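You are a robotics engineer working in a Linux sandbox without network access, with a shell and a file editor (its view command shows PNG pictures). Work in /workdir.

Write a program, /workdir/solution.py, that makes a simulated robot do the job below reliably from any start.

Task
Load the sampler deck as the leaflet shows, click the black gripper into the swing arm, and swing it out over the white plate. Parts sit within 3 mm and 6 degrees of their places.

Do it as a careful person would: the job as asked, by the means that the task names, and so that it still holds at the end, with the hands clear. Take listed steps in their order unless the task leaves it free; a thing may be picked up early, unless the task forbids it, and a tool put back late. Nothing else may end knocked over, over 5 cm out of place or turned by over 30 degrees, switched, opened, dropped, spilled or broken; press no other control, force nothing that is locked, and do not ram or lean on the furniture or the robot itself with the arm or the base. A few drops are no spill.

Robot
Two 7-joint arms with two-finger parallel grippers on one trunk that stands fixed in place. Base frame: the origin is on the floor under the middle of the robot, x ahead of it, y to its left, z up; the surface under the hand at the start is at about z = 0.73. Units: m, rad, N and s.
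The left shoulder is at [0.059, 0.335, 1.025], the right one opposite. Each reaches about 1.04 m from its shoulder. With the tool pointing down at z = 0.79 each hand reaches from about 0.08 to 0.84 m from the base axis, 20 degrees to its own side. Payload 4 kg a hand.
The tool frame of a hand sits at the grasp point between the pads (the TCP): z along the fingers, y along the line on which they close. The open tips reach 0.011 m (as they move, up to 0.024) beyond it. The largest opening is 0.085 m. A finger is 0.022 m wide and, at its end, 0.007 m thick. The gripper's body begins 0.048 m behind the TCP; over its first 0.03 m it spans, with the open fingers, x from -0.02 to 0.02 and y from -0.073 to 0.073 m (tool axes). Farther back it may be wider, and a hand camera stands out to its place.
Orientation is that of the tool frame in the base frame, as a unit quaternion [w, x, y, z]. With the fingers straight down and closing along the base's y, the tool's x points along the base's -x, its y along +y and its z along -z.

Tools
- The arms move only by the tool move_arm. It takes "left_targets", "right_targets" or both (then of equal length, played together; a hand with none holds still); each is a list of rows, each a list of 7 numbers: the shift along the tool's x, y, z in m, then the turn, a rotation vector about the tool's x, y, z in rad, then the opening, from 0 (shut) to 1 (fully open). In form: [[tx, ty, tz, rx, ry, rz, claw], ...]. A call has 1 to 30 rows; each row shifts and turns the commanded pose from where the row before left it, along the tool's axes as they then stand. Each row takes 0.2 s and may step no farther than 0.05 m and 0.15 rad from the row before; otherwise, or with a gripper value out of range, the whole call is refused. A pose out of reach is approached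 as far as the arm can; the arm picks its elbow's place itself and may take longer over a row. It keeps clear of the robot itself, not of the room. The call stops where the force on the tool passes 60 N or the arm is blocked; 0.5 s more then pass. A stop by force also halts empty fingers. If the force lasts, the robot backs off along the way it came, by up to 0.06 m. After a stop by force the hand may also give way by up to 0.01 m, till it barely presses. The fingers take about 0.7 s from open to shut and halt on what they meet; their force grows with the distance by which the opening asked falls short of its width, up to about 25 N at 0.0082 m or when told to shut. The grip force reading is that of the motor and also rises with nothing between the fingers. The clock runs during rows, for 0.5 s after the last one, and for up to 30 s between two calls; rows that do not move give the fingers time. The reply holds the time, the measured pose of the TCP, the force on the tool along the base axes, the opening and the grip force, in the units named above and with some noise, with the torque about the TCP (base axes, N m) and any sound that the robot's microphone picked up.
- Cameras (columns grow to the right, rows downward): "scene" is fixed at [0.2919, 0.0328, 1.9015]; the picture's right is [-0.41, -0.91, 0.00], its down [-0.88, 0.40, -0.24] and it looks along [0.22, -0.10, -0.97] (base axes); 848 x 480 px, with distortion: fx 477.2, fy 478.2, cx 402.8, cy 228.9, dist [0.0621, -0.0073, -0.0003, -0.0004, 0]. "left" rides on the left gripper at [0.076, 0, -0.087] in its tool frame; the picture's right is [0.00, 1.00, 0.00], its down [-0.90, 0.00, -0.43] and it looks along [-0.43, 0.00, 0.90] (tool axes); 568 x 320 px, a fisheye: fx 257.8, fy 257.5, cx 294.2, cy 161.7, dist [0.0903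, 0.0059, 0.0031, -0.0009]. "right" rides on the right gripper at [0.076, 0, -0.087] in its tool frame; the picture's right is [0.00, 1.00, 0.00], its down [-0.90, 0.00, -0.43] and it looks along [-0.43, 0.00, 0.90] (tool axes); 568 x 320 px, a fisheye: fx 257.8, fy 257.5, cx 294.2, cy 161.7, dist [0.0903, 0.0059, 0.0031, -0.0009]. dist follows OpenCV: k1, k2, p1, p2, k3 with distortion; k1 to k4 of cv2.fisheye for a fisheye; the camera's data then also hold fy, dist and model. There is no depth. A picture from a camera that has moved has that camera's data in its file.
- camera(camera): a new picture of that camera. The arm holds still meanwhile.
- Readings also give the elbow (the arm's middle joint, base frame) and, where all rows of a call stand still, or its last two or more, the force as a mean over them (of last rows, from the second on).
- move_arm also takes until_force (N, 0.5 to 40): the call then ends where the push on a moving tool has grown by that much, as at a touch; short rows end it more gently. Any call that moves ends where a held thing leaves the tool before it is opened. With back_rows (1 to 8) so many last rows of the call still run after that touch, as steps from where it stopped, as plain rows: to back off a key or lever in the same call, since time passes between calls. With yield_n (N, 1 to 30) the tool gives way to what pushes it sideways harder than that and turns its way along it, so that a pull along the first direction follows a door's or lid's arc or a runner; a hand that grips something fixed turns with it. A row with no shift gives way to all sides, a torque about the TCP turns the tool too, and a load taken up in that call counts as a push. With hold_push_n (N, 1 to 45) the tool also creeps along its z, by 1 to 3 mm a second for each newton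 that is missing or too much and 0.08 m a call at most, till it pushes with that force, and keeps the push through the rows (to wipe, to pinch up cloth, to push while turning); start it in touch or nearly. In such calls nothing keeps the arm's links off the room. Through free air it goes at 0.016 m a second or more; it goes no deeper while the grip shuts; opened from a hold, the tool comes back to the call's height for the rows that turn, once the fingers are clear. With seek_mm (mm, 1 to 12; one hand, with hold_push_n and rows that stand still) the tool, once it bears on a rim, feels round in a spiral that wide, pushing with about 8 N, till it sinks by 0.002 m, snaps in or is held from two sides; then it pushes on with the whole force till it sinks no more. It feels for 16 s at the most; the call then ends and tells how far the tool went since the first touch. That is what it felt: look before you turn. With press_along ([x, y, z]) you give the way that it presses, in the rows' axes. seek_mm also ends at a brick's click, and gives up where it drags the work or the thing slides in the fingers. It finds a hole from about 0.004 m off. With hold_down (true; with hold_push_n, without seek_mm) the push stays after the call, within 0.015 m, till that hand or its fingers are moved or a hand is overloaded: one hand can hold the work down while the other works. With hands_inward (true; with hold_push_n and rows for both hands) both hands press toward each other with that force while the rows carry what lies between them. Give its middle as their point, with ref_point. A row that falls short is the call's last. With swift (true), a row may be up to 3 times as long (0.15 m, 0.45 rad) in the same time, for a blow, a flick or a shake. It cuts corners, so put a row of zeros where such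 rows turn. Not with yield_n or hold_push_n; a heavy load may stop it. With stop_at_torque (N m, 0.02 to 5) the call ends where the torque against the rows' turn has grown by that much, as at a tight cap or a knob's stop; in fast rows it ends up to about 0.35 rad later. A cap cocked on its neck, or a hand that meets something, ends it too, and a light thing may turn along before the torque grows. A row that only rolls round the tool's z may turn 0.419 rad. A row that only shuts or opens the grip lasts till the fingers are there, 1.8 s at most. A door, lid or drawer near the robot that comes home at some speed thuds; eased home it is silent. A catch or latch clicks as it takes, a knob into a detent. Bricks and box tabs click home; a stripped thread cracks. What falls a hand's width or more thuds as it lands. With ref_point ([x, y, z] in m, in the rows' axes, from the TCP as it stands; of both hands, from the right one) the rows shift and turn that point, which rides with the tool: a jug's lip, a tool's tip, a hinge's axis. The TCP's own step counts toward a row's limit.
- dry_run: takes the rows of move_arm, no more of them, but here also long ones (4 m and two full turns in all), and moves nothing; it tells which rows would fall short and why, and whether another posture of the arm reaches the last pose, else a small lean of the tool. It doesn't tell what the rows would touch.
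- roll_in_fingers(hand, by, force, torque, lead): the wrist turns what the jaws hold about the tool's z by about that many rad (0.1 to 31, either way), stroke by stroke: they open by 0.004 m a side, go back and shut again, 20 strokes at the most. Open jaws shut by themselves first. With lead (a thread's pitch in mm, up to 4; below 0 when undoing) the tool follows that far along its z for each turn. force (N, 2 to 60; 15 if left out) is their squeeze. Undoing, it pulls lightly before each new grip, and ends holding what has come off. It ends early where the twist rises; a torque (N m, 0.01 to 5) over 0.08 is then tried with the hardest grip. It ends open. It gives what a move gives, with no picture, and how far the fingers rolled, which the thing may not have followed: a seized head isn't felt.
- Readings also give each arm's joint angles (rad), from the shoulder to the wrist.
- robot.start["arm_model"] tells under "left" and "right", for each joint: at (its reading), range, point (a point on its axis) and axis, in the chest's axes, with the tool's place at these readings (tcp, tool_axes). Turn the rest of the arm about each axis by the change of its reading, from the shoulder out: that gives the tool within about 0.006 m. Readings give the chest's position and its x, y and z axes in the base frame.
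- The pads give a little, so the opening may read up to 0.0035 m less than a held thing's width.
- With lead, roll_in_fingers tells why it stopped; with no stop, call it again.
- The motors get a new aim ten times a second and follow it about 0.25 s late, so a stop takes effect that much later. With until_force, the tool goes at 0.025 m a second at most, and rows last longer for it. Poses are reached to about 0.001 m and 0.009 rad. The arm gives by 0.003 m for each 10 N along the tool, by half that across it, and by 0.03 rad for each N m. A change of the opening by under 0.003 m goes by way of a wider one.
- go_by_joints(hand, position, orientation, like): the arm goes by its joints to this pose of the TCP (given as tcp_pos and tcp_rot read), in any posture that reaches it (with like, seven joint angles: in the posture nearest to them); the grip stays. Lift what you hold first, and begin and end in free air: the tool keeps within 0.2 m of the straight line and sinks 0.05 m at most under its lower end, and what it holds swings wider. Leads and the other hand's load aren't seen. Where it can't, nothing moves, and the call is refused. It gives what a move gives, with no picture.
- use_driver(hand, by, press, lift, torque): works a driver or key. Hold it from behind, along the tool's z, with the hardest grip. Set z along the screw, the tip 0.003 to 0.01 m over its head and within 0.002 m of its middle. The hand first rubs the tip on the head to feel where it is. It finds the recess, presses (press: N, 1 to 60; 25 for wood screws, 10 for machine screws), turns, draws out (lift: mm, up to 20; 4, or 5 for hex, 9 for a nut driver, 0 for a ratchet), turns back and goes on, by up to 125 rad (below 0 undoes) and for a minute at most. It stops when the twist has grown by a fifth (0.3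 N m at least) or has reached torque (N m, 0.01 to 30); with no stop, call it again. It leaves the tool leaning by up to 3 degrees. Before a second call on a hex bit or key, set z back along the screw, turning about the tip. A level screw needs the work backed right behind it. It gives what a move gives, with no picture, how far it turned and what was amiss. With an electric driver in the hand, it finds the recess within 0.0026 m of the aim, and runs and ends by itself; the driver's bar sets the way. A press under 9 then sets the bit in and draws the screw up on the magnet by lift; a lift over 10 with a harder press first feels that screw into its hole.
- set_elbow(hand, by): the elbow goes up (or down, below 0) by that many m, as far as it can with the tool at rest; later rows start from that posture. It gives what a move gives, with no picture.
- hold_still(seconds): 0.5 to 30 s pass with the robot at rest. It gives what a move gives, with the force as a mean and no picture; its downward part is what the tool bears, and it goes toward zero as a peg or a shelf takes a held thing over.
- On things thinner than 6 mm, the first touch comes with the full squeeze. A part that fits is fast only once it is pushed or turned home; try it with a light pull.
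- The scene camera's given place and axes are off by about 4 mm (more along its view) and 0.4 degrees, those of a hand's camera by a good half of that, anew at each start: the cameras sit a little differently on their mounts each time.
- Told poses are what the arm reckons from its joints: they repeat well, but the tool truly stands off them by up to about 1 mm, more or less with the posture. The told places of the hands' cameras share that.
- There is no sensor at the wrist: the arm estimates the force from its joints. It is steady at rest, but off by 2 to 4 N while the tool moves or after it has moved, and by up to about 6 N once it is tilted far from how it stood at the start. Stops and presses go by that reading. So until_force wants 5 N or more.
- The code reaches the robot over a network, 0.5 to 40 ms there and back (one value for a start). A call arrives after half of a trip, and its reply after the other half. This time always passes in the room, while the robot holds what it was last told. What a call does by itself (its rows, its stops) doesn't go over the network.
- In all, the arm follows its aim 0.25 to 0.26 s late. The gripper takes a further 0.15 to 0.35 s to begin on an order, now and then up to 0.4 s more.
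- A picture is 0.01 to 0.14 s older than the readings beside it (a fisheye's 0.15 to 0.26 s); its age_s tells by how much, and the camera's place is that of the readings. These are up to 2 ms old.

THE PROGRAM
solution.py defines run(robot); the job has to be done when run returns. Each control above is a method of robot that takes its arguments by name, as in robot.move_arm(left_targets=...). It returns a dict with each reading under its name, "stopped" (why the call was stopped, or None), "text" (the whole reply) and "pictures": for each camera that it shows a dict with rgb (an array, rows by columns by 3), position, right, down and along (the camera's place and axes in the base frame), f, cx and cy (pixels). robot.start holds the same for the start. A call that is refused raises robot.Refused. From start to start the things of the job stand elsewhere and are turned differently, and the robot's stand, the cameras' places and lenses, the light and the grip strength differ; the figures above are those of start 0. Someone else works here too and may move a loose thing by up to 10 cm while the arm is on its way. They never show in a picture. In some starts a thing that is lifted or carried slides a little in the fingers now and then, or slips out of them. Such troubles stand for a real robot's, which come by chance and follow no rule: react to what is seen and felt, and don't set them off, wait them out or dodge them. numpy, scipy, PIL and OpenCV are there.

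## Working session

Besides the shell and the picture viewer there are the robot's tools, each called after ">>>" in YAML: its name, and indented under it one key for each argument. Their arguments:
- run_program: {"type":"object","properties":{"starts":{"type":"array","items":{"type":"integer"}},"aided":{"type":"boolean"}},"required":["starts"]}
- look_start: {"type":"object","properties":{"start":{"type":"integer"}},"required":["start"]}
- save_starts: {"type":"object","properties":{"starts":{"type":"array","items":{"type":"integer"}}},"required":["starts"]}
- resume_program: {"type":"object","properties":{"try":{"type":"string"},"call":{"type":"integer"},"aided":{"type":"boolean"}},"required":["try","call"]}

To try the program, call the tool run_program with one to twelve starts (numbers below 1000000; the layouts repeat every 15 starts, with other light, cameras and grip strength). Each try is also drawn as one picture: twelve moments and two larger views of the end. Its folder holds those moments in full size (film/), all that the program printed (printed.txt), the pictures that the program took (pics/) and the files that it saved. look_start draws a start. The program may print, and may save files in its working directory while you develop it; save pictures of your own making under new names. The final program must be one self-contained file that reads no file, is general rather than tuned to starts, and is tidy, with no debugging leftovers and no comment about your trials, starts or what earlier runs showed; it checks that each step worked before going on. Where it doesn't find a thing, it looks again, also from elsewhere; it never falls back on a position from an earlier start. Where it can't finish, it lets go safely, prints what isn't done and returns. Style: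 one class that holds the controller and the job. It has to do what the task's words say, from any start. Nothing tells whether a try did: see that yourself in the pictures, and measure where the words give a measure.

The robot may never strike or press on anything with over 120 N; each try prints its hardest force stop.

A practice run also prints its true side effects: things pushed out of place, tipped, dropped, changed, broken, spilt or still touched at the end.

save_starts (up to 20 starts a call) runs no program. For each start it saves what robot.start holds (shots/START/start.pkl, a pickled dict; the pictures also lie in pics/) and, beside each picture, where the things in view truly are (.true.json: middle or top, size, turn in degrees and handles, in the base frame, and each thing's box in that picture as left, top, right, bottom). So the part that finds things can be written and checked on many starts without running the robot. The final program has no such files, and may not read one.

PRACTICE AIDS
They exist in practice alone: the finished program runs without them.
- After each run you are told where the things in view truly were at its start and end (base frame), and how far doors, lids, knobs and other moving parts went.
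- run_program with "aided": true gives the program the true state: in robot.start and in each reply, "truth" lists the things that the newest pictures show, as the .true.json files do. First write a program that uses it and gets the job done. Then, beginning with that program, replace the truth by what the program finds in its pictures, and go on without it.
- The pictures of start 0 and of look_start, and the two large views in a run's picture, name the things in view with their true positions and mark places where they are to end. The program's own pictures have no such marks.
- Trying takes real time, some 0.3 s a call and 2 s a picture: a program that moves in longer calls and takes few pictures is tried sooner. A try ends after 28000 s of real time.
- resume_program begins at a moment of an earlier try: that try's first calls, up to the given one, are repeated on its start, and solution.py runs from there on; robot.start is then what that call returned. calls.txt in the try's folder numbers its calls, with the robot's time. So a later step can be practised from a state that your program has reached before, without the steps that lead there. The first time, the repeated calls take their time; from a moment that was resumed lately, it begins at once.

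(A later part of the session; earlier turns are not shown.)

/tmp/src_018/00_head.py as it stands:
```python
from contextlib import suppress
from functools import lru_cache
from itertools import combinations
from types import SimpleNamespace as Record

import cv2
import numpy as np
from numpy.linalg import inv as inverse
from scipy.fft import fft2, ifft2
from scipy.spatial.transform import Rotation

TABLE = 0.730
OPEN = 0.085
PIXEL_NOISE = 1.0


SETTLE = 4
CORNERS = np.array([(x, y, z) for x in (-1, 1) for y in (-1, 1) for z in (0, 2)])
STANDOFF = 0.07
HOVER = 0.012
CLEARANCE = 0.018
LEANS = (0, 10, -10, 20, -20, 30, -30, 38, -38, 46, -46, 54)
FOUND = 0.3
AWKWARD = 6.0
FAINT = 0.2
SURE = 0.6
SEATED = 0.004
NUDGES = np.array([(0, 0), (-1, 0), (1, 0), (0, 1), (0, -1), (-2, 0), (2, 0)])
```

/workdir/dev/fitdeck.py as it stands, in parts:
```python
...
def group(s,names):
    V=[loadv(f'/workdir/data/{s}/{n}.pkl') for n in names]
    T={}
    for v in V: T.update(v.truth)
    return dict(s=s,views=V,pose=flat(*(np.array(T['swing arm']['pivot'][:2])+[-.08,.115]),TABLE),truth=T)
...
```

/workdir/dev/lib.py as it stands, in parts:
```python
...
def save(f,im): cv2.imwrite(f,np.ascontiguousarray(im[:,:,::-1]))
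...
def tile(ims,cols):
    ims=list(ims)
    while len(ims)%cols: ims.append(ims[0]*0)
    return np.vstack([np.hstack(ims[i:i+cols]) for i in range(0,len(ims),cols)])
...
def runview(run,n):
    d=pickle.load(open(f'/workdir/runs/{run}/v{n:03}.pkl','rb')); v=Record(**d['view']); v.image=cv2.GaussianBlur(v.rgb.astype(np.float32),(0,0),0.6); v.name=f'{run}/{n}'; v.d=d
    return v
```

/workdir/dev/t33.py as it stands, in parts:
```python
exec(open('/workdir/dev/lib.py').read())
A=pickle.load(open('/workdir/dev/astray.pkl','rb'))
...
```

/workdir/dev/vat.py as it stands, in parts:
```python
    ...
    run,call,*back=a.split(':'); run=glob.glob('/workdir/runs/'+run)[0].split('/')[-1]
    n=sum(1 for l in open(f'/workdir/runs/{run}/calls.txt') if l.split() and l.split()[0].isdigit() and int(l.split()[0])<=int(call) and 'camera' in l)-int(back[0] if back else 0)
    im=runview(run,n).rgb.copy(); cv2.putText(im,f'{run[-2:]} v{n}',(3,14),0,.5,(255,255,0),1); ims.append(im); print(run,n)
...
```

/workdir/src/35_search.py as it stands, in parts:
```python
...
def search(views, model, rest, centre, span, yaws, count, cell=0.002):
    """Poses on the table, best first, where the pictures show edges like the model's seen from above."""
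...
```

```bash
cd /workdir; for d in runs/034_*; do echo $d drops $(grep -c DROP $d/log.txt); grep -E 'astray|GAVE|STRAY|SETBACK|Trace|STOP' $d/log.txt | grep -v 'way was barred' | python3 -c "
import sys,re
for l in sys.stdin:
    m=re.search(r'up (\S+) TRUE-est (\[.*?\]) tilt (\d+)',l)
    if m:
        import math
        e=max(map(abs,eval(m.group(2)))); t=math.degrees(math.acos(float(m.group(1))))
        if e<=3 and abs(t-int(m.group(3)))<8: continue
    print(l.strip()[:135])"; done
```

```text
runs/034_start61 drops 7
[45 94s] note purple tube STRAY
[71 160s] astray waste cup m 0.89 [405.8, 348.2, 784.1] up -1.00
[234 535s] note black gripper STRAY
[284 695s] note orange trough SETBACK the grip has the wrong width
runs/034_start62 drops 4
[45 91s] note waste cup SETBACK it can't be gripped
[103 232s] note waste cup SETBACK it can't be gripped
[129 270s] note waste cup SETBACK it can't be gripped
[155 319s] note waste cup SETBACK it can't be gripped
[470 1027s]     STOP stopped in row 17 (right hand): the held thing left the tool; the commanded pose is now the measured one
runs/034_start63 drops 6
[164 363s] astray blue trough m 0.75 [392.9, -419.5, 772.3] up -1.00
[208 483s]     STOP stopped in row 11 (left hand): the held thing left the tool; the commanded pose is now the measured one
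[260 572s]     STOP stopped in row 14 (left hand): the held thing left the tool; the commanded pose is now the measured one
[463 1016s] note plate cover SETBACK it jams
[529 1121s] note plate cover SETBACK it is not seen in the fingers
[620 1272s] astray black gripper m 0.00 [0.0, 0.0, 0.0] up 1.00 TRUE-est [522, -238, 750] tilt 47
[639 1301s] astray black gripper m 0.00 [0.0, 0.0, 0.0] up 1.00 TRUE-est [522, -238, 750] tilt 47
[659 1349s] astray black gripper m 0.00 [0.0, 0.0, 0.0] up 1.00 TRUE-est [522, -238, 750] tilt 47
runs/034_start64 drops 5
[290 650s] note assay plate SETBACK it slipped out of the fingers
runs/034_start65 drops 6
[132 275s]     STOP stopped in row 7 (left hand): the held thing left the tool; the commanded pose is now the measured one
[178 396s] astray orange trough m 0.83 [492.9, 418.6, 772.5] up -1.00
[187 442s]     STOP stopped in row 15 (right hand): the held thing left the tool; the commanded pose is now the measured one
[196 466s] astray orange trough m 0.00 [0.0, 0.0, 0.0] up 1.00 TRUE-est [327, 365, 722] tilt 90
[250 592s] astray orange trough m 0.00 [0.0, 0.0, 0.0] up 1.00
[269 617s] astray orange trough m 0.73 [346.4, -191.9, 772.0] up -1.00
[272 654s] note orange trough SETBACK it is not where it was
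[281 670s] astray orange trough m 0.00 [0.0, 0.0, 0.0] up 1.00
[300 694s] astray orange trough m 0.73 [346.4, -191.9, 772.1] up -1.00
[383 886s]     STOP stopped in row 9 (left hand): the held thing left the tool; the commanded pose is now the measured one
[432 1001s] note purple tube SETBACK it slipped out of the fingers
[476 1092s] note purple tube SETBACK it is not where it was
runs/034_start67 drops 6
[53 106s]     STOP stopped in row 16 (left hand): the held thing left the tool; the commanded pose is now the measured one
[275 580s] note purple tube SETBACK it is not in the fingers as it should be
```

```bash
cd /workdir && python3 - <<'E'
exec(open('/workdir/dev/lib.py').read())
ims=[]
for r in ('61','62','64','65','67'):
    run='034_start'+r; n=len(glob.glob(f'runs/{run}/v*.pkl')); im=runview(run,n-1).rgb.copy(); cv2.putText(im,r,(3,14),0,.5,(255,255,0),1); ims.append(im)
run='034_start63'
n=sum(1 for l in open(f'runs/{run}/calls.txt') if l.split() and l.split()[0].isdigit() and int(l.split()[0])<=620 and 'camera' in l)
ims+=[runview(run,k).rgb for k in (n-2,n-1,n)]; print(n)
save('v/a.png',tile(ims,3))
E
awk -F'[][ ]' '$2>=160 && $2<=330' runs/034_start65/log.txt | grep -E 'DROP|astray|=====|SETBACK|STOP|HEARD' | cut -c1-140
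```

```text
203
[178 396s] astray orange trough m 0.83 [492.9, 418.6, 772.5] up -1.00 
[178 396s] ===== orange trough right w 0.028 turn 0 RELAY lean -150 cost 8.1 [44.0, 44.0]
[187 442s]     STOP stopped in row 15 (right hand): the held thing left the tool; the commanded pose is now the measured one
[187 442s]     HEARD thud
[187 447s] note orange trough SETBACK the way was barred
[196 466s] astray orange trough m 0.00 [0.0, 0.0, 0.0] up 1.00 TRUE-est [327, 365, 722] tilt 90
[215 491s] astray orange trough m 0.71 [306.4, 355.4, 744.3] up 0.02 TRUE-est [0, 2, -1] tilt 90
[215 491s] ===== orange trough right w 0.043 turn 0 RELAY lean -90 cost 7.3 [59.0, 59.0]
[230 548s] ===== orange trough right w 0.028 turn -180 RELAY lean -52 cost 4.5 [44.0, 44.0]
[250 592s] astray orange trough m 0.00 [0.0, 0.0, 0.0] up 1.00 
[269 617s] astray orange trough m 0.73 [346.4, -191.9, 772.0] up -1.00 
[269 617s] ===== orange trough right w 0.028 turn -180 RELAY lean -150 cost 9.6 [44.0, 44.0]
[272 654s] note orange trough SETBACK it is not where it was
[281 670s] astray orange trough m 0.00 [0.0, 0.0, 0.0] up 1.00 
[300 694s] astray orange trough m 0.73 [346.4, -191.9, 772.1] up -1.00 
[300 694s] ===== orange trough right w 0.028 turn 0 RELAY lean 134 cost 10.6 [44.0, 44.0]
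[316 755s] ===== orange trough left w 0.028 turn 0 RELAY lean 60 cost 4.4 [44.0, 44.0]
```

View /workdir/v/a.png

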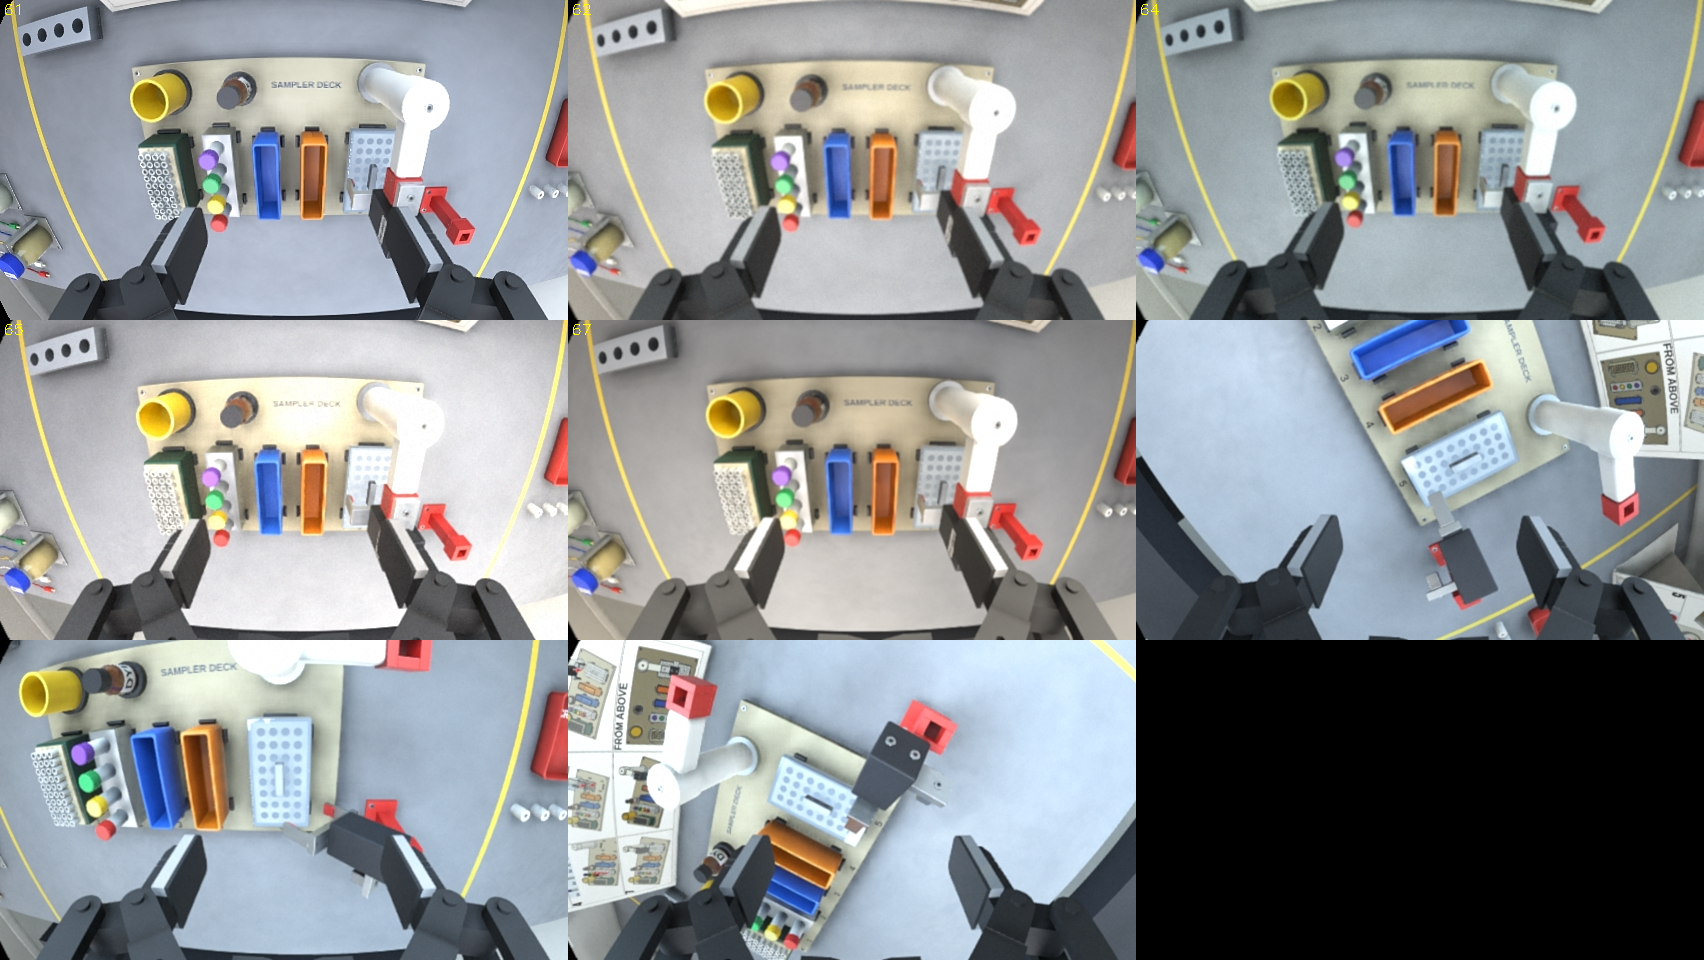

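```bash
cd /workdir && cp -r src dev/src_034 && awk 'length>120 {print FILENAME":"FNR": "$0}' src/*.py; sed -n '60,85p' src/20_models.py; python3 - <<'E'
import ast,re,collections
src=''.join(open(f).read() for f in sorted(__import__('glob').glob('/workdir/src/*.py')))
t=ast.parse(src); words=collections.Counter(re.findall(r'[A-Za-z_]\w*',src))
for n in ast.walk(t):
    if isinstance(n,(ast.FunctionDef,ast.ClassDef)) and words[n.name]<2: print('unused',n.name)
    if isinstance(n,ast.FunctionDef):
        used={x.id for x in ast.walk(n) if isinstance(x,ast.Name) and isinstance(x.ctx,ast.Load)}
        st={x.id for x in ast.walk(n) if isinstance(x,ast.Name) and isinstance(x.ctx,ast.Store)}|{a.arg for a in n.args.args}
        if st-used-{'_','self'}: print(n.name,st-used-{'_','self'})
top={n.name for n in t.body if isinstance(n,ast.FunctionDef)}|{'product','permutations','combinations','inverse'}
for n in ast.walk(t):
    if isinstance(n,ast.FunctionDef):
        st={x.id for x in ast.walk(n) if isinstance(x,ast.Name) and isinstance(x.ctx,ast.Store)}|{a.arg for a in n.args.args}
        if st&top: print('shadow',n.name,st&top,end='; ')
for n in t.body:
    if isinstance(n,ast.Assign):
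        for x in n.targets:
            if words[x.id]<2: print('unused',x.id)
print(); print([n.name for n in ast.walk(t) if isinstance(n,ast.FunctionDef) and not ast.get_docstring(n) and n.end_lineno-n.lineno>4])
E
```

```text
src/10_geom.py:126:     edges = [np.c_[apply(pose, model.edges[:, :3]), (model.edges[:, 3:12].reshape(-1, 3) @ pose[:3, :3].T).reshape(-1, 9),
src/15_arm.py:42:     rise, fall = (np.arccos(np.clip((a * a + length ** 2 - b * b) / (2 * a * length), -1, 1)) for a, b in (BONES, BONES[::-1]))
src/20_models.py:29:     pieces = finger_outlines(opening) + [box((-0.056, -0.03), 0.016, (-0.078, -0.13)), box((0.063, 0.1), 0.013, (-0.08, -0.12)),
src/20_models.py:31:     points = [np.linspace(a, b, int(np.linalg.norm(a - b) / 0.009) + 2) for piece in pieces for a, b in combinations(piece, 2)]
src/20_models.py:59:             stops += [(end * (length / 2 - 0.012), side * (width / 2 + 0.001), side * np.pi / 2, 0.013) for end in (1, -1)]
src/20_models.py:69:     return [mark(circle(diameter, (i - (columns - 1) / 2) * pitch_x, (j - (rows - 1) / 2) * pitch_y, corners), height, tone=1)
src/20_models.py:93: FIXTURES = [(shape(prism(rectangle(0.044, 0.044), 0, 0.007), prism(rectangle(0.025, 0.025), 0, 0.091)), flat(-0.09, -0.235)),
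src/25_parts.py:95:                            prism(rectangle(0.0114, 0.0114, PEG[0]), 0.065, PEG[2]), prism(rectangle(0.0324, 0.0324), 0.040, 0.104)],
src/25_parts.py:102: MODELS = {"deck": DECK, "leaflet": LEAFLET, "swing arm": SWING_ARM, **{name: part.model for name, part in PARTS.items()}}
src/35_search.py:91:     return max(fits, key=lambda fit: (fit.merit - FOUND) * fit.count * (1.1 if stands(fit.pose) else 1), default=NOTHING)
src/35_search.py:136:     fits = (fit_pose([view], part.model, flat(*shift) @ pose, freedom, (4, 2.5, 1.5), others) for shift in 0.0025 * NUDGES[:5])
src/35_search.py:172:         freedom = (0.0008, 0.0003, 0.001, 0.002, 0.018, 0.002) if pitch else (0.0002, 0.0003, 0.0004, 0.003, 0.002, 0.003)
src/35_search.py:190:     return judged(views, part, fit_pose(views, part.model, pose, (0.002, 0.002, 0.002, tilt, tilt, yaw), (5, 3, 1.5), others), others)
src/40_plan.py:167:             options += [Record(hand=hand, tool=pose @ hold, cost=end.cost + 4 * lean ** 2 + handicap(failures, hand, hold))
src/40_plan.py:180:             cost = (crowding(poses[::3] + ends, BEAM_OPENING, solids) + crowding([poses[0], ends[0]], BEAM_OPENING, carried)
src/50_robot.py:51:         tracks = {hand: [self.station[hand], *track, *[track[-1]] * (count - len(track))] for hand, track in tracks.items()}
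src/50_robot.py:146:             views += self.look_with_both(*(viewpoint(hand, self.on_deck((x, y + 0.24 * side, 0)), 0.38, (180 + turn) * side, lean)
src/50_robot.py:181:             guesses = search(views, DECK, np.eye(4), (0.6, 0), (0.35, 0.55), np.radians(np.arange(-21, 22, 1.5)), 3, 0.003)
src/50_robot.py:201:             return np.concatenate([edge_errors(match, deck, match.view.told @ mount[match.view.hand]) for match in matches])
src/55_job.py:68:             if np.linalg.norm(hover - self.station[hand]) > 0.3 or np.linalg.norm((hover - self.station[hand])[:2]) > 0.02:
src/55_job.py:76:                 leave = best_end(load.part, [goal], load.hold, load.grip.width, self.solids() + [TABLE_TOP], [hand]).get(hand)
src/55_job.py:164:         self.poses[name] = fit_pose(views, part.model, goal, (0.001, 0.001, 0, 0, 0, 0.01 * (not part.round)), (3, 1.5), others).pose
            for dx, dy, yaw, span in stops:
                pose = flat(SLOT_X + dx, y + dy, DECK_TOP, yaw) @ frame(rotation=(np.pi / 2, 0, 0))
                pieces.append(prism(profile, -span / 2, span / 2, pose, tone=1, creases=False))
    for x, y, diameter in RINGS.values():
        pieces.append(prism(circle(diameter, x, y), DECK_TOP, DECK_TOP + 0.007, tone=1, creases=False))
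    return shape(*pieces, prism(circle(0.034, *PIVOT), DECK_TOP, 0.106, creases=False))


def holes(columns, rows, pitch_x, pitch_y, diameter, height, corners=8):
    return [mark(circle(diameter, (i - (columns - 1) / 2) * pitch_x, (j - (rows - 1) / 2) * pitch_y, corners), height, tone=1)
            for i in range(columns) for j in range(rows)]


def leaflet_shape(width):
    """A card that leans back, with its foot along y and the wedge under it."""
    across = frame(rotation=(np.pi / 2, 0, 0))
    lean = frame(rotation=(0, np.radians(-58), 0))
    wedge = prism(np.array([(0, 0), (0.193, 0), (0.166, 0.265)]), -width / 2, width / 2, across)
    card = mark(rectangle(0.311, width, 0.1565), 0, lean, tone=-1)
    return Record(edges=card.edges, solids=[wedge], corners=wedge.corners)


def block(x_range, y_range, height):
    middle, size = np.mean([x_range, y_range], 1), np.ptp([x_range, y_range], axis=1)
    return shape(prism(rectangle(*size, *middle), 0, height)), np.eye(4)

posture {'y'}
unused __init__
shadow search {'product'}; shadow colour_share {'part'}; shadow judged {'part'}; shadow has_room {'part'}; shadow settled {'part'}; shadow fallen_poses {'part'}; shadow locate {'part'}; shadow fit_close {'part'}; shadow is_gone {'part'}; shadow fit_held {'grip', 'part'}; shadow fit_gripped {'grip', 'part'}; shadow fit_resting {'part'}; shadow polished {'part'}; shadow locate_fallen {'part'}; shadow resting_ways {'part'}; shadow facing {'part'}; shadow misplacement {'part'}; shadow hold_pose {'grip'}; shadow toppled_grips {'part'}; shadow best_end {'part'}; shadow best_transfer {'grip', 'part'}; shadow free_spots {'part'}; shadow plan_transfer {'part'}; shadow way_up {'part'}; shadow plan_raising {'part'}; shadow plan_swing {'grip'}; shadow find_astray {'part'}; shadow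 take {'part'}; shadow in_place {'part'}; shadow plan_for {'part'}; 
['deck_shape', 'project', 'reach_cost', 'gap_at', '__init__', 'find_deck', 'find_leaflet', 'find_all', 'run']
```

```bash
cd /workdir && cat build.sh && wc -l src/*.py && cat src/00_head.py src/10_geom.py src/15_arm.py
```

```text
#!/bin/bash
cd /workdir; cat src/*.py "$@" > solution.py; python -m py_compile solution.py && wc -l solution.py
   36 src/00_head.py
  168 src/10_geom.py
   90 src/15_arm.py
   97 src/20_models.py
  106 src/25_parts.py
  136 src/30_vision.py
  263 src/35_search.py
  239 src/40_plan.py
  304 src/50_robot.py
  357 src/55_job.py
 1796 total
from contextlib import suppress
from functools import lru_cache
from itertools import combinations, permutations, product
from types import SimpleNamespace as Record

import cv2
import numpy as np
from numpy.linalg import inv as inverse
from scipy.fft import fft2, ifft2
from scipy.optimize import linprog
from scipy.spatial import ConvexHull
from scipy.spatial.transform import Rotation

TABLE = 0.730
OPEN = 0.085
PIXEL_NOISE = 1.0


SETTLE = 4
CORNERS = np.array([(x, y, z) for x in (-1, 1) for y in (-1, 1) for z in (0, 2)])
STANDOFF = 0.07
HOVER = 0.012
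CLEARANCE = 0.018
LEANS = (0, 10, -10, 20, -20, 30, -30, 38, -38, 46, -46, 54)
CRUISE = 0.89
BOWS = (0, 0.06, -0.06, 0.12, -0.12, 0.19, -0.19)
FOUND = 0.3
AWKWARD = 6.0
FAINT = 0.2
LIKELY = 0.38
SURE = 0.72
GOES = 12
SEATED = 0.004
AT_STOP = 0.03
NUDGES = np.array([(0, 0), (-1, 0), (1, 0), (0, 1), (0, -1), (-2, 0), (2, 0)])
NOTHING = Record(pose=np.eye(4), merit=0.0, count=0)
# ---------------------------------------------------------------- geometry

def unit(v):
    return v / (np.linalg.norm(v, axis=-1, keepdims=True) + 1e-12)


def turning(vector):
    """The rotation matrix of a rotation vector."""
    return cv2.Rodrigues(np.array(vector, float))[0]


def turn_of(pose):
    """The rotation vector of a pose."""
    return Rotation.from_matrix(pose[:3, :3]).as_rotvec()


def frame(position=(0, 0, 0), rotation=(0, 0, 0)):
    """A 4 x 4 pose from a position and a rotation vector or matrix."""
    pose = np.eye(4)
    pose[:3, :3] = rotation if np.ndim(rotation) == 2 else turning(rotation)
    pose[:3, 3] = position
    return pose


def flat(x, y, z=0.0, yaw=0.0):
    return frame((x, y, z), (0, 0, yaw))


def moved(pose, shift):
    return frame(pose[:3, 3] + shift, pose[:3, :3])


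def apply(pose, points):
    return np.asarray(points, float) @ pose[:3, :3].T + pose[:3, 3]


def heading(pose):
    return np.arctan2(pose[1, 0], pose[0, 0])


def level_axes(across):
    """Axes with y along a line on which fingers close, x level and z upward."""
    x = unit(np.cross(across, (0, 0, 1)))
    return np.c_[x, across, np.cross(x, across)]


def pose_distance(a, b):
    """How far two poses are apart, with a turn counted by its sweep at 0.1 m."""
    return np.linalg.norm((a - b)[:3, 3]) + 0.1 * np.linalg.norm(turn_of(inverse(a) @ b))


def wrap(angle, period=2 * np.pi):
    return (angle + period / 2) % period - period / 2


def rectangle(dx, dy, x=0.0, y=0.0):
    return np.array([[1, -1], [1, 1], [-1, 1], [-1, -1]]) * (dx / 2, dy / 2) + (x, y)


def bevelled(dx, dy, bevel):
    """A rectangle with its corners cut off."""
    return np.stack([rectangle(dx, dy) - np.sign(rectangle(dx, dy)) * np.array(cuts) * bevel
                     for cuts in ([(1, 0), (0, 1)] * 2, [(0, 1), (1, 0)] * 2)], 1).reshape(-1, 2)


def circle(diameter, x=0.0, y=0.0, corners=24):
    angle = np.arange(corners) * 2 * np.pi / corners
    radius = diameter / (1 + np.cos(np.pi / corners))
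    return radius * np.c_[np.cos(angle), np.sin(angle)] + (x, y)


def sample_edges(start, end, face_a, face_b, crease, inner, tone):
    """Points along edges; a row holds point, tangent, both faces' normals, a point inside, crease, tone."""
    rows = []
    for a, b, fa, fb, sharp in zip(start, end, face_a, face_b, crease):
        count = max(1, int(np.linalg.norm(b - a) / 0.0037))
        for t in (np.arange(count) + 0.5) / count:
            rows.append([*(a + t * (b - a)), *unit(b - a), *fa, *fb, *inner, sharp, tone])
    return np.array(rows)


def prism(outline, low, high, pose=np.eye(4), tone=0, creases=True):
    """A convex solid over a counterclockwise outline; tone 1: darker than its ground, -1: brighter."""
    count = len(outline)
    bottom, top = (apply(pose, np.c_[outline, np.full(count, z)]) for z in (low, high))
    up = np.tile(pose[:3, 2], (count, 1))
    walls = unit(np.cross(np.roll(top, -1, 0) - top, up))
    before = np.roll(walls, 1, 0)
    corners = np.r_[bottom, top]
    edges = sample_edges(np.r_[bottom, top, bottom], np.r_[np.roll(bottom, -1, 0), np.roll(top, -1, 0), top],
                         np.r_[walls, walls, walls], np.r_[-up, up, before],
                         np.r_[np.ones(2 * count), (walls * before).sum(1) < 0.8] * creases, corners.mean(0), tone)
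    normals = np.r_[walls, up[:1], -up[:1]]
    planes = np.c_[normals, -(normals * np.r_[top, top[:1], bottom[:1]]).sum(1)]
    return Record(edges=edges, planes=planes, corners=corners)


def mark(outline, height, pose=np.eye(4), tone=0):
    """A figure on a face: a hole, a screw head, the inside of a rim."""
    line = apply(pose, np.c_[outline, np.full(len(outline), height)])
    up = np.tile(pose[:3, 2], (len(line), 1))
    edges = sample_edges(line, np.roll(line, -1, 0), up, up, np.ones(len(line)), line.mean(0), tone)
    return Record(edges=edges, planes=None, corners=line)


def unseen(solid, below=np.inf):
    """A solid that takes up room but shows no edges below some height."""
    return Record(edges=solid.edges[solid.edges[:, 2] > below], planes=solid.planes, corners=solid.corners)


def shape(*pieces):
    """Solids and marks joined to one rigid thing."""
    solids = [piece for piece in pieces if piece.planes is not None]
    return Record(edges=np.concatenate([piece.edges for piece in pieces]),
                  solids=[piece for piece in solids if np.ptp(piece.corners, axis=0).min() > 0.0065],
                  corners=np.concatenate([piece.corners for piece in solids or pieces]))


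def placed_solids(model, pose):
    back = inverse(pose)
    return [Record(planes=solid.planes @ back, corners=apply(pose, solid.corners)) for solid in model.solids]


def scene(things):
    """Pairs of a shape and its pose, joined to one shape in the base frame."""
    edges = [np.c_[apply(pose, model.edges[:, :3]), (model.edges[:, 3:12].reshape(-1, 3) @ pose[:3, :3].T).reshape(-1, 9),
                   apply(pose, model.edges[:, 12:15]), model.edges[:, 15:]] for model, pose in things]
    return Record(edges=np.concatenate(edges), solids=[solid for thing in things for solid in placed_solids(*thing)])


def gaps(points, solids, limit):
    """For each solid that comes within the limit of the points, how near it comes (below 0: they meet)."""
    low, high = points.min(0), points.max(0)
    result = []
    for solid in solids:
        begin, end = solid.corners.min(0) - limit, solid.corners.max(0) + limit
        if (begin < high).all() and (end > low).all():
            near = points[((points > begin) & (points < end)).all(1)]
            if len(near):
                result.append((near @ solid.planes[:, :3].T + solid.planes[:, 3]).max(1).min())
    return np.array([*result, limit]).clip(None, limit)


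def hidden(points, eye, solids, skin=0.0004):
    """Which of the points lie behind one of the solids as seen from the eye."""
    result = np.zeros(len(points), bool)
    for solid in solids:
        depth = points @ solid.planes[:, :3].T + solid.planes[:, 3] + skin
        rate = (eye - points) @ solid.planes[:, :3].T
        cross = -depth / np.where(np.abs(rate) < 1e-9, 1e-9, rate)
        enter = np.where(rate < 0, cross, 0).max(1).clip(0)
        leave = np.where(rate >= 0, cross, 1).min(1).clip(None, 1)
        result |= enter < leave
    return result


def ground_under(places, solids, limit):
    """The height of the table, or of the highest solid that ends below a limit, at each of some places."""
    ground = np.full(len(places), TABLE)
    for solid in solids:
        if (solid.corners[:, :2].min(0) < places.max(0)).all() and (solid.corners[:, :2].max(0) > places.min(0)).all():
            rate = np.where(np.abs(solid.planes[:, 2]) < 1e-9, 1e-9, solid.planes[:, 2])
            cross = -(places @ solid.planes[:, :2].T + solid.planes[:, 3]) / rate
            low, high = cross[:, rate < 0].max(1), cross[:, rate > 0].min(1)
            ground = np.where((low < high) & (high < limit), np.maximum(ground, high), ground)
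    return ground




# ---------------------------------------------------------------- the arms
# A station is a tool pose as [x, y, z, yaw, lean toward x, lean toward y]. The yaw counts on past half a turn, as
# the wrist does; at 0 the hand's camera stands toward the robot.

SIDE = {"left": 1, "right": -1}
OTHER = {"left": "right", "right": "left"}
DOWN = np.diag([-1.0, 1.0, -1.0])
BONES = (0.421, 0.314)


def station_pose(station):
    return frame(station[:3], turning((station[5], -station[4], 0)) @ turning((0, 0, station[3])) @ DOWN)


def pose_station(pose, near_yaw):
    along = pose[:3, 2]
    lean = unit(along[:2]) * np.arccos(np.clip(-along[2], -1, 1))
    yaw = heading(turning((-lean[1], lean[0], 0)) @ pose[:3, :3] @ DOWN)
    return np.array([*pose[:3, 3], near_yaw + wrap(yaw - near_yaw), *lean])


def told_tool(reply, hand):
    w, x, y, z = reply[hand + "_tcp_rot"]
    return frame(reply[hand + "_tcp_pos"], Rotation.from_quat([x, y, z, w]).as_matrix())


def shifted(station, shift):
    return station + np.r_[shift, 0, 0, 0]


def arm_span(hand, station):
    """The line from the shoulder to the wrist."""
    return apply(station_pose(station), (0, 0, -0.31)) - (0.059, 0.335 * SIDE[hand], 1.025)


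def posture(hand, station):
    """The arm with its elbow on top: its length, the upper arm's rise, the wrist's bend downward and its twist."""
    span = arm_span(hand, station)
    length, azimuth = np.linalg.norm(span), np.arctan2(span[1], span[0])
    rise, fall = (np.arccos(np.clip((a * a + length ** 2 - b * b) / (2 * a * length), -1, 1)) for a, b in (BONES, BONES[::-1]))
    elevation = np.arcsin(span[2] / length)
    forearm = turning((0, 0, azimuth)) @ turning((0, np.pi / 2 - elevation + fall, 0))
    x, y, z = forearm.T @ station_pose(station)[:3, :3]
    twist = station[3] - azimuth
    twist += wrap(np.arctan2(-z[1], -z[0]) - twist)
    return Record(length=length, rise=np.degrees(elevation + rise), bend=np.degrees(np.arctan2(x[2], z[2])),
                  twist=np.degrees(SIDE[hand] * twist), elbow=1.025 + BONES[0] * np.sin(elevation + rise))


def strain(hand, station):
    """How near a station is to the arm's limits and singular postures: 0 at ease, over 1 out of reach."""
    arm = posture(hand, station)
    to_other_shoulder = np.linalg.norm(arm_span(OTHER[hand], station))
    return max(0, (arm.length - 0.66) / 0.06, (0.33 - arm.length) / 0.06, (arm.rise - 72) / 10, (22 - arm.bend) / 16,
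               (arm.bend - 95) / 15, (50 - arm.twist) / 40, (arm.twist - 290) / 45, (0.42 - to_other_shoulder) / 0.1)


def within_reach(hand, station):
    """The station, drawn toward the shoulder or pushed from it as far as the arm demands."""
    span = arm_span(hand, station)
    outward = np.r_[unit(span[:2]), 0]
    station = shifted(station, -max(np.linalg.norm(span[:2]) - np.sqrt(0.72 ** 2 - span[2] ** 2), 0) * outward)
    while posture(hand, station).rise > 81.5:
        station = shifted(station, 0.01 * outward)
    return station


def viewpoint(hand, target, distance, yaw, lean_x=0.0, lean_y=0.0):
    """The station from which the hand's camera looks at a point; angles in degrees."""
    station = np.r_[target, np.radians([yaw, lean_x, lean_y])]
    station[:3] = apply(station_pose(station), np.array([0.43, 0, -0.903]) * distance - (0.076, 0, -0.087))
    return within_reach(hand, station)


def interpolate(stations, step=0.047, turn=0.13):
    """Evenly spaced stations along a path, without its first."""
    result = []
    for a, b in zip(stations, stations[1:]):
        size = max(np.linalg.norm((b - a)[:3]) / step, np.linalg.norm((b - a)[3:]) / turn)
        result += list(np.linspace(a, b, int(np.ceil(size - 0.002)) + 1)[1:])
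    return result or [stations[-1]]


def tool_rows(stations, opening):
    """The rows of move_arm that lead from the first station through the others."""
    poses = [station_pose(station) for station in stations]
    steps = [inverse(a) @ b for a, b in zip(poses, poses[1:])]
    return [np.r_[step[:3, 3], turn_of(step), min(opening / OPEN, 1)].tolist() for step in steps]
```

```bash
cd /workdir && cat src/20_models.py src/25_parts.py
```

```text
# ---------------------------------------------------------------- the robot's hand

def tip_reach(opening):
    """How far the finger tips stand beyond the TCP at an opening."""
    return np.sqrt(0.057 ** 2 - (opening / 2 - 0.0045) ** 2) - 0.0322


def finger_outlines(opening):
    """Corner points of the convex pieces of the gripper, in the tool frame."""
    inner, tip = opening / 2, tip_reach(opening)
    sections = [(0.012, [(inner, tip), (inner + 0.008, tip), (inner, tip - 0.039), (inner + 0.008, tip - 0.039)]),
                (0.009, [(inner + 0.007, tip - 0.002), (inner + 0.015, tip - 0.008), (inner + 0.015, tip - 0.04),
                         (inner + 0.007, tip - 0.04)]),
                (0.020, [(inner + 0.002, tip - 0.040), (inner + 0.012, tip - 0.037), (0.022, -0.085), (0.004, -0.08)]),
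                (0.015, [(inner + 0.01, tip - 0.04), (inner + 0.033, tip - 0.044), (0.07, -0.085), (0.02, -0.085)])]
    pieces = [np.array([(x, side * y, z) for y, z in outline for x in (-half, half)])
              for half, outline in sections for side in (-1, 1)]
    return pieces + [np.array([(x, y, z) for x in (-0.02, 0.02) for y in (-0.04, 0.04) for z in (-0.062, -0.085)])]


@lru_cache
def hand_points(opening):
    """Points all over the gripper, its camera and the wrist, in the tool frame."""
    def box(xs, half, zs):
        return np.array([(x, y, z) for x in xs for y in (-half, half) for z in zs])

    pieces = finger_outlines(opening) + [box((-0.056, -0.03), 0.016, (-0.078, -0.13)), box((0.063, 0.1), 0.013, (-0.08, -0.12)),
                                         box((0.035, 0.084), 0.045, (-0.123, -0.175))]
    points = [np.linspace(a, b, int(np.linalg.norm(a - b) / 0.009) + 2) for piece in pieces for a, b in combinations(piece, 2)]
    points += [np.c_[circle(0.08 if z > -0.25 else 0.1), np.full(24, z)] for z in np.arange(-0.088, -0.36, -0.016)]
    points = np.concatenate(points)
    return points[np.unique((points / (0.006, 0.004, 0.006)).round(), axis=0, return_index=True)[1]]


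# ---------------------------------------------------------------- the things of the job
# Each thing has its origin under its middle and its long side along x. Places are given in the deck's frame.

DECK_SIZE = np.array([0.210, 0.350])
DECK_TOP = 0.012
PIVOT = (0.080, -0.115)
SLOT_X = -0.030
SLOTS = {"tip rack": (0.135, 0.100, 0.050), "tube block": (0.066, 0.112, 0.034), "blue trough": (0.010, 0.100, 0.028),
         "orange trough": (-0.042, 0.100, 0.028), "assay plate": (-0.115, 0.108, 0.054)}
RINGS = {"waste cup": (0.072, 0.125, 0.053), "dye vial": (0.072, 0.040, 0.037)}
SOCKET = (0.074, 0, 0.130)
PEG = (0.036, 0, 0.081)
PEG_ARM_TOP = 0.0877
YIELDING_SIDE = -0.0005  # the peg is aimed a little to the side to which the swing arm can give way


def deck_shape():
    pieces = [prism(rectangle(*DECK_SIZE), 0, DECK_TOP)]
    profile = np.array([(0, 0), (0.004, 0), (0.004, 0.0057), (0.002, 0.0057), (0, 0.003)])
    for y, length, width in SLOTS.values():
        for side in (1, -1):
            stops = [(side * (length / 2 + 0.001), 0, np.pi * (side < 0), 0.58 * width)]
            stops += [(end * (length / 2 - 0.012), side * (width / 2 + 0.001), side * np.pi / 2, 0.013) for end in (1, -1)]
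            for dx, dy, yaw, span in stops:
                pose = flat(SLOT_X + dx, y + dy, DECK_TOP, yaw) @ frame(rotation=(np.pi / 2, 0, 0))
                pieces.append(prism(profile, -span / 2, span / 2, pose, tone=1, creases=False))
    for x, y, diameter in RINGS.values():
        pieces.append(prism(circle(diameter, x, y), DECK_TOP, DECK_TOP + 0.007, tone=1, creases=False))
    return shape(*pieces, prism(circle(0.034, *PIVOT), DECK_TOP, 0.106, creases=False))


def holes(columns, rows, pitch_x, pitch_y, diameter, height, corners=8):
    return [mark(circle(diameter, (i - (columns - 1) / 2) * pitch_x, (j - (rows - 1) / 2) * pitch_y, corners), height, tone=1)
            for i in range(columns) for j in range(rows)]


def leaflet_shape(width):
    """A card that leans back, with its foot along y and the wedge under it."""
    across = frame(rotation=(np.pi / 2, 0, 0))
    lean = frame(rotation=(0, np.radians(-58), 0))
    wedge = prism(np.array([(0, 0), (0.193, 0), (0.166, 0.265)]), -width / 2, width / 2, across)
    card = mark(rectangle(0.311, width, 0.1565), 0, lean, tone=-1)
    return Record(edges=card.edges, solids=[wedge], corners=wedge.corners)


def block(x_range, y_range, height):
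    middle, size = np.mean([x_range, y_range], 1), np.ptp([x_range, y_range], axis=1)
    return shape(prism(rectangle(*size, *middle), 0, height)), np.eye(4)


DECK = deck_shape()
LEAFLET = leaflet_shape(0.42)
TABLE_TOP = prism(rectangle(3, 3), TABLE - 0.1, TABLE)
SWING_ARM = shape(prism(circle(0.038), 0.106, 0.134), prism(rectangle(0.044, 0.022, 0.04), 0.109, 0.128, creases=False),
                  prism(rectangle(0.0245, 0.0245, SOCKET[0]), 0.107, SOCKET[2]),
                  mark(rectangle(0.012, 0.012, SOCKET[0]), SOCKET[2], tone=1))
FIXTURES = [(shape(prism(rectangle(0.044, 0.044), 0, 0.007), prism(rectangle(0.025, 0.025), 0, 0.091)), flat(-0.09, -0.235)),
            block((0.145, 0.185), (0.219, 0.351), 0.024), block((-0.228, -0.142), (0.465, 0.7), 0.12),
            block((-0.14, -0.02), (0.525, 0.7), 0.12), block((-0.1, 0.09), (-0.57, -0.435), 0.03),
            block((-0.08, 0.09), (-0.7, -0.57), 0.08), block((0.39, 0.5), (-0.8, 0.8), 0.3),
            (LEAFLET, flat(0.105, 0.715)), (LEAFLET, flat(0.165, -0.68))]


def grip(width, middle, floor, turn=0, cost=0.0, along=0.0, leans=LEANS):
    """A way to hold a part: across a width, aimed at a point in it, with the finger tips kept above a floor."""
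    return Record(width=width, aim=flat(along, 0, middle, np.radians(turn)), depth=middle - floor, cost=cost,
                  leans=np.radians(leans))


def long_grips(width, length, middle, floor, high_floor):
    """Grips across a long part: best deep and in its middle, at need shallow or toward an end."""
    return [grip(width, middle + (level - floor) / 2, level, 0, shallow + 3 * abs(share), share * (length / 2 - 0.01))
            for level, shallow in ((floor, 0), (high_floor, 2.5)) for share in (0, 0.5, -0.5, 1, -1)]


def handle(width, axis, z, x=0.0):
    """A place at which a toppled part can be gripped along one of its axes."""
    return Record(width=width, axis=np.eye(3)[axis], point=np.array([x, 0, z]))


def box_handles(length, width, height):
    return [handle(size, axis, height / 2, end * (length / 2 - 0.018))
            for axis, size in ((1, width), (2, height)) for end in (0, 1, -1)]


def part(pieces, grips, handles, place, turns=(0, 180), hue=None, saturation=0.25, base="deck", depth=0.007,
         slack=0.003):
    """A loose thing of the job.

    Its place is given in the frame of its base, where it sinks by depth into what guides it; it may be let go
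    within slack above that. It looks the same at each of the turns about its axis. Hue and least saturation are
    those of its last piece.
    """
    model = shape(*pieces)
    body = pieces[-1].corners
    middle = np.average([solid.corners.mean(0) for solid in model.solids], 0,
                        [np.ptp(solid.corners, axis=0).prod() for solid in model.solids])
    return Record(model=model, grips=grips, handles=handles, place=place, turns=np.radians(turns), round=len(turns) > 2,
                  hue=hue, saturation=saturation, base=base, depth=depth, slack=slack, middle=middle,
                  core=body.mean(0) + 0.6 * (body - body.mean(0)), points=np.r_[model.corners, model.edges[::3, :3]])


def slot(name):
    return flat(SLOT_X, SLOTS[name][0], DECK_TOP)


def trough(name, hue):
    return part([mark(bevelled(0.094, 0.0223, 0.0012), 0.0426, tone=1),
                 prism(bevelled(0.099, 0.0276, 0.002), 0.001, 0.0426, creases=False)],
                long_grips(0.028, 0.100, 0.028, 0.014, 0.031), box_handles(0.100, 0.028, 0.043), slot(name), hue=hue)


def tube(hole, hue):
    return part([prism(circle(0.016), 0.0018, 0.054, creases=False), prism(circle(0.018), 0.054, 0.0648)],
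                [grip(0.018, 0.059, 0.044), grip(0.018, 0.060, 0.055, cost=2, leans=LEANS[:5])],
                [handle(0.016, 0, 0.034), handle(0.065, 2, 0.0325)],
                flat(0.027 * hole, 0, 0.004), ALL_ROUND, hue, base="tube block", depth=0.026, slack=0.017)


ALL_ROUND = range(0, 360, 15)
PARTS = {
    "waste cup": part([mark(circle(0.0374), 0.055, tone=1), prism(circle(0.044), 0, 0.055)],
                      [grip(0.044, 0.040, 0.026), grip(0.044, 0.050, 0.043, cost=2, leans=LEANS[:7])],
                      [handle(0.044, 0, 0.030), handle(0.055, 2, 0.0275)],
                      flat(*RINGS["waste cup"][:2], DECK_TOP), ALL_ROUND, 44),
    "dye vial": part([prism(circle(0.021), 0.0485, 0.0615, creases=False),
                      unseen(prism(circle(0.0272), 0, 0.041, creases=False), 0.022)],
                     [grip(0.028, 0.032, 0.020), grip(0.021, 0.055, 0.043, cost=0.3)],
                     [handle(0.028, 0, 0.027), handle(0.062, 2, 0.031)],
                     flat(*RINGS["dye vial"][:2], DECK_TOP), ALL_ROUND, 20, 0.12),
    "tube block": part([*holes(4, 1, 0.027, 0, 0.0164, 0.030, 16), prism(rectangle(0.112, 0.034), 0.0005, 0.030)],
                       long_grips(0.034, 0.112, 0.020, 0.008, 0.020), box_handles(0.112, 0.034, 0.030),
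                       slot("tube block")),
    "blue trough": trough("blue trough", 222),
    "orange trough": trough("orange trough", 24),
    "tip rack": part([*holes(10, 4, 0.009, 0.009, 0.0039, 0.055, 6), prism(rectangle(0.095, 0.045), 0.040, 0.0426),
                      unseen(prism(rectangle(0.087, 0.033), 0.040, 0.0545)), prism(rectangle(0.099, 0.049), 0, 0.040)],
                     long_grips(0.050, 0.100, 0.029, 0.017, 0.031), box_handles(0.100, 0.050, 0.055), slot("tip rack")),
    "purple tube": tube(1.5, 269),
    "green tube": tube(0.5, 137),
    "yellow tube": tube(-0.5, 48),
    "red tube": tube(-1.5, 2),
    "assay plate": part([*holes(8, 4, 0.0125, 0.0115, 0.007, 0.0178), prism(rectangle(0.1083, 0.0543), 0.001, 0.0178)],
                        long_grips(0.054, 0.108, 0.011, 0.0035, 0.0136), box_handles(0.108, 0.054, 0.018),
                        slot("assay plate")),
    "plate cover": part([prism(rectangle(0.0306, 0.008), 0.0122, 0.0208),
                         prism(bevelled(0.114, 0.0595, 0.0017), 0.0006, 0.0085, creases=False)],
                        [grip(0.008, 0.017, 0.0115), grip(0.032, 0.017, 0.0115, 90, 1.0),
                         *(grip(0.059, 0.006, 0.002, 0, 1.5 + 64 * abs(along), along)
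                           for along in (0.023, -0.023, 0.046, -0.046))],
                        [], flat(0, 0, 0.0102), hue=206, saturation=0.05, base="assay plate"),
    "black gripper": part([*(mark(circle(0.007, x, 0, 8), 0.105, tone=-1) for x in (-0.009, 0.009)),
                           *(prism(rectangle(0.014, 0.004, 0, y), 0, 0.032) for y in (-0.032, 0.032)),
                           prism(rectangle(0.020, 0.0696), 0.032, 0.0395),
                           prism(rectangle(0.031, 0.022, 0.0315), PEG[2], PEG_ARM_TOP),
                           prism(rectangle(0.0114, 0.0114, PEG[0]), 0.065, PEG[2]), prism(rectangle(0.0324, 0.0324), 0.040, 0.104)],
                          [grip(0.034, 0.084, 0.068), grip(0.034, 0.084, 0.068, 180, 1.5),
                           grip(0.034, 0.098, 0.091, 90, 1.0), grip(0.034, 0.098, 0.091, 270, 1.0)],
                          [handle(0.034, 0, 0.046), handle(0.034, 1, 0.062), handle(0.034, 1, 0.084)],
                          flat(SOCKET[0] + PEG[0], YIELDING_SIDE, SOCKET[2] - PEG[2], np.pi), (0,), base="swing arm",
                          depth=0.016, slack=0.005),
}
MODELS = {"deck": DECK, "leaflet": LEAFLET, "swing arm": SWING_ARM, **{name: part.model for name, part in PARTS.items()}}
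BEAM_GRIPS = [grip(0.023, 0.119, 0.108, turn, along=0.042) for turn in (0, 180)]
BEAM_OPENING = 0.04
SEARCH_ORDER = ("waste cup", "blue trough", "orange trough", "tip rack", "assay plate", "black gripper", "tube block",
                "purple tube", "green tube", "yellow tube", "red tube", "dye vial", "plate cover")
```

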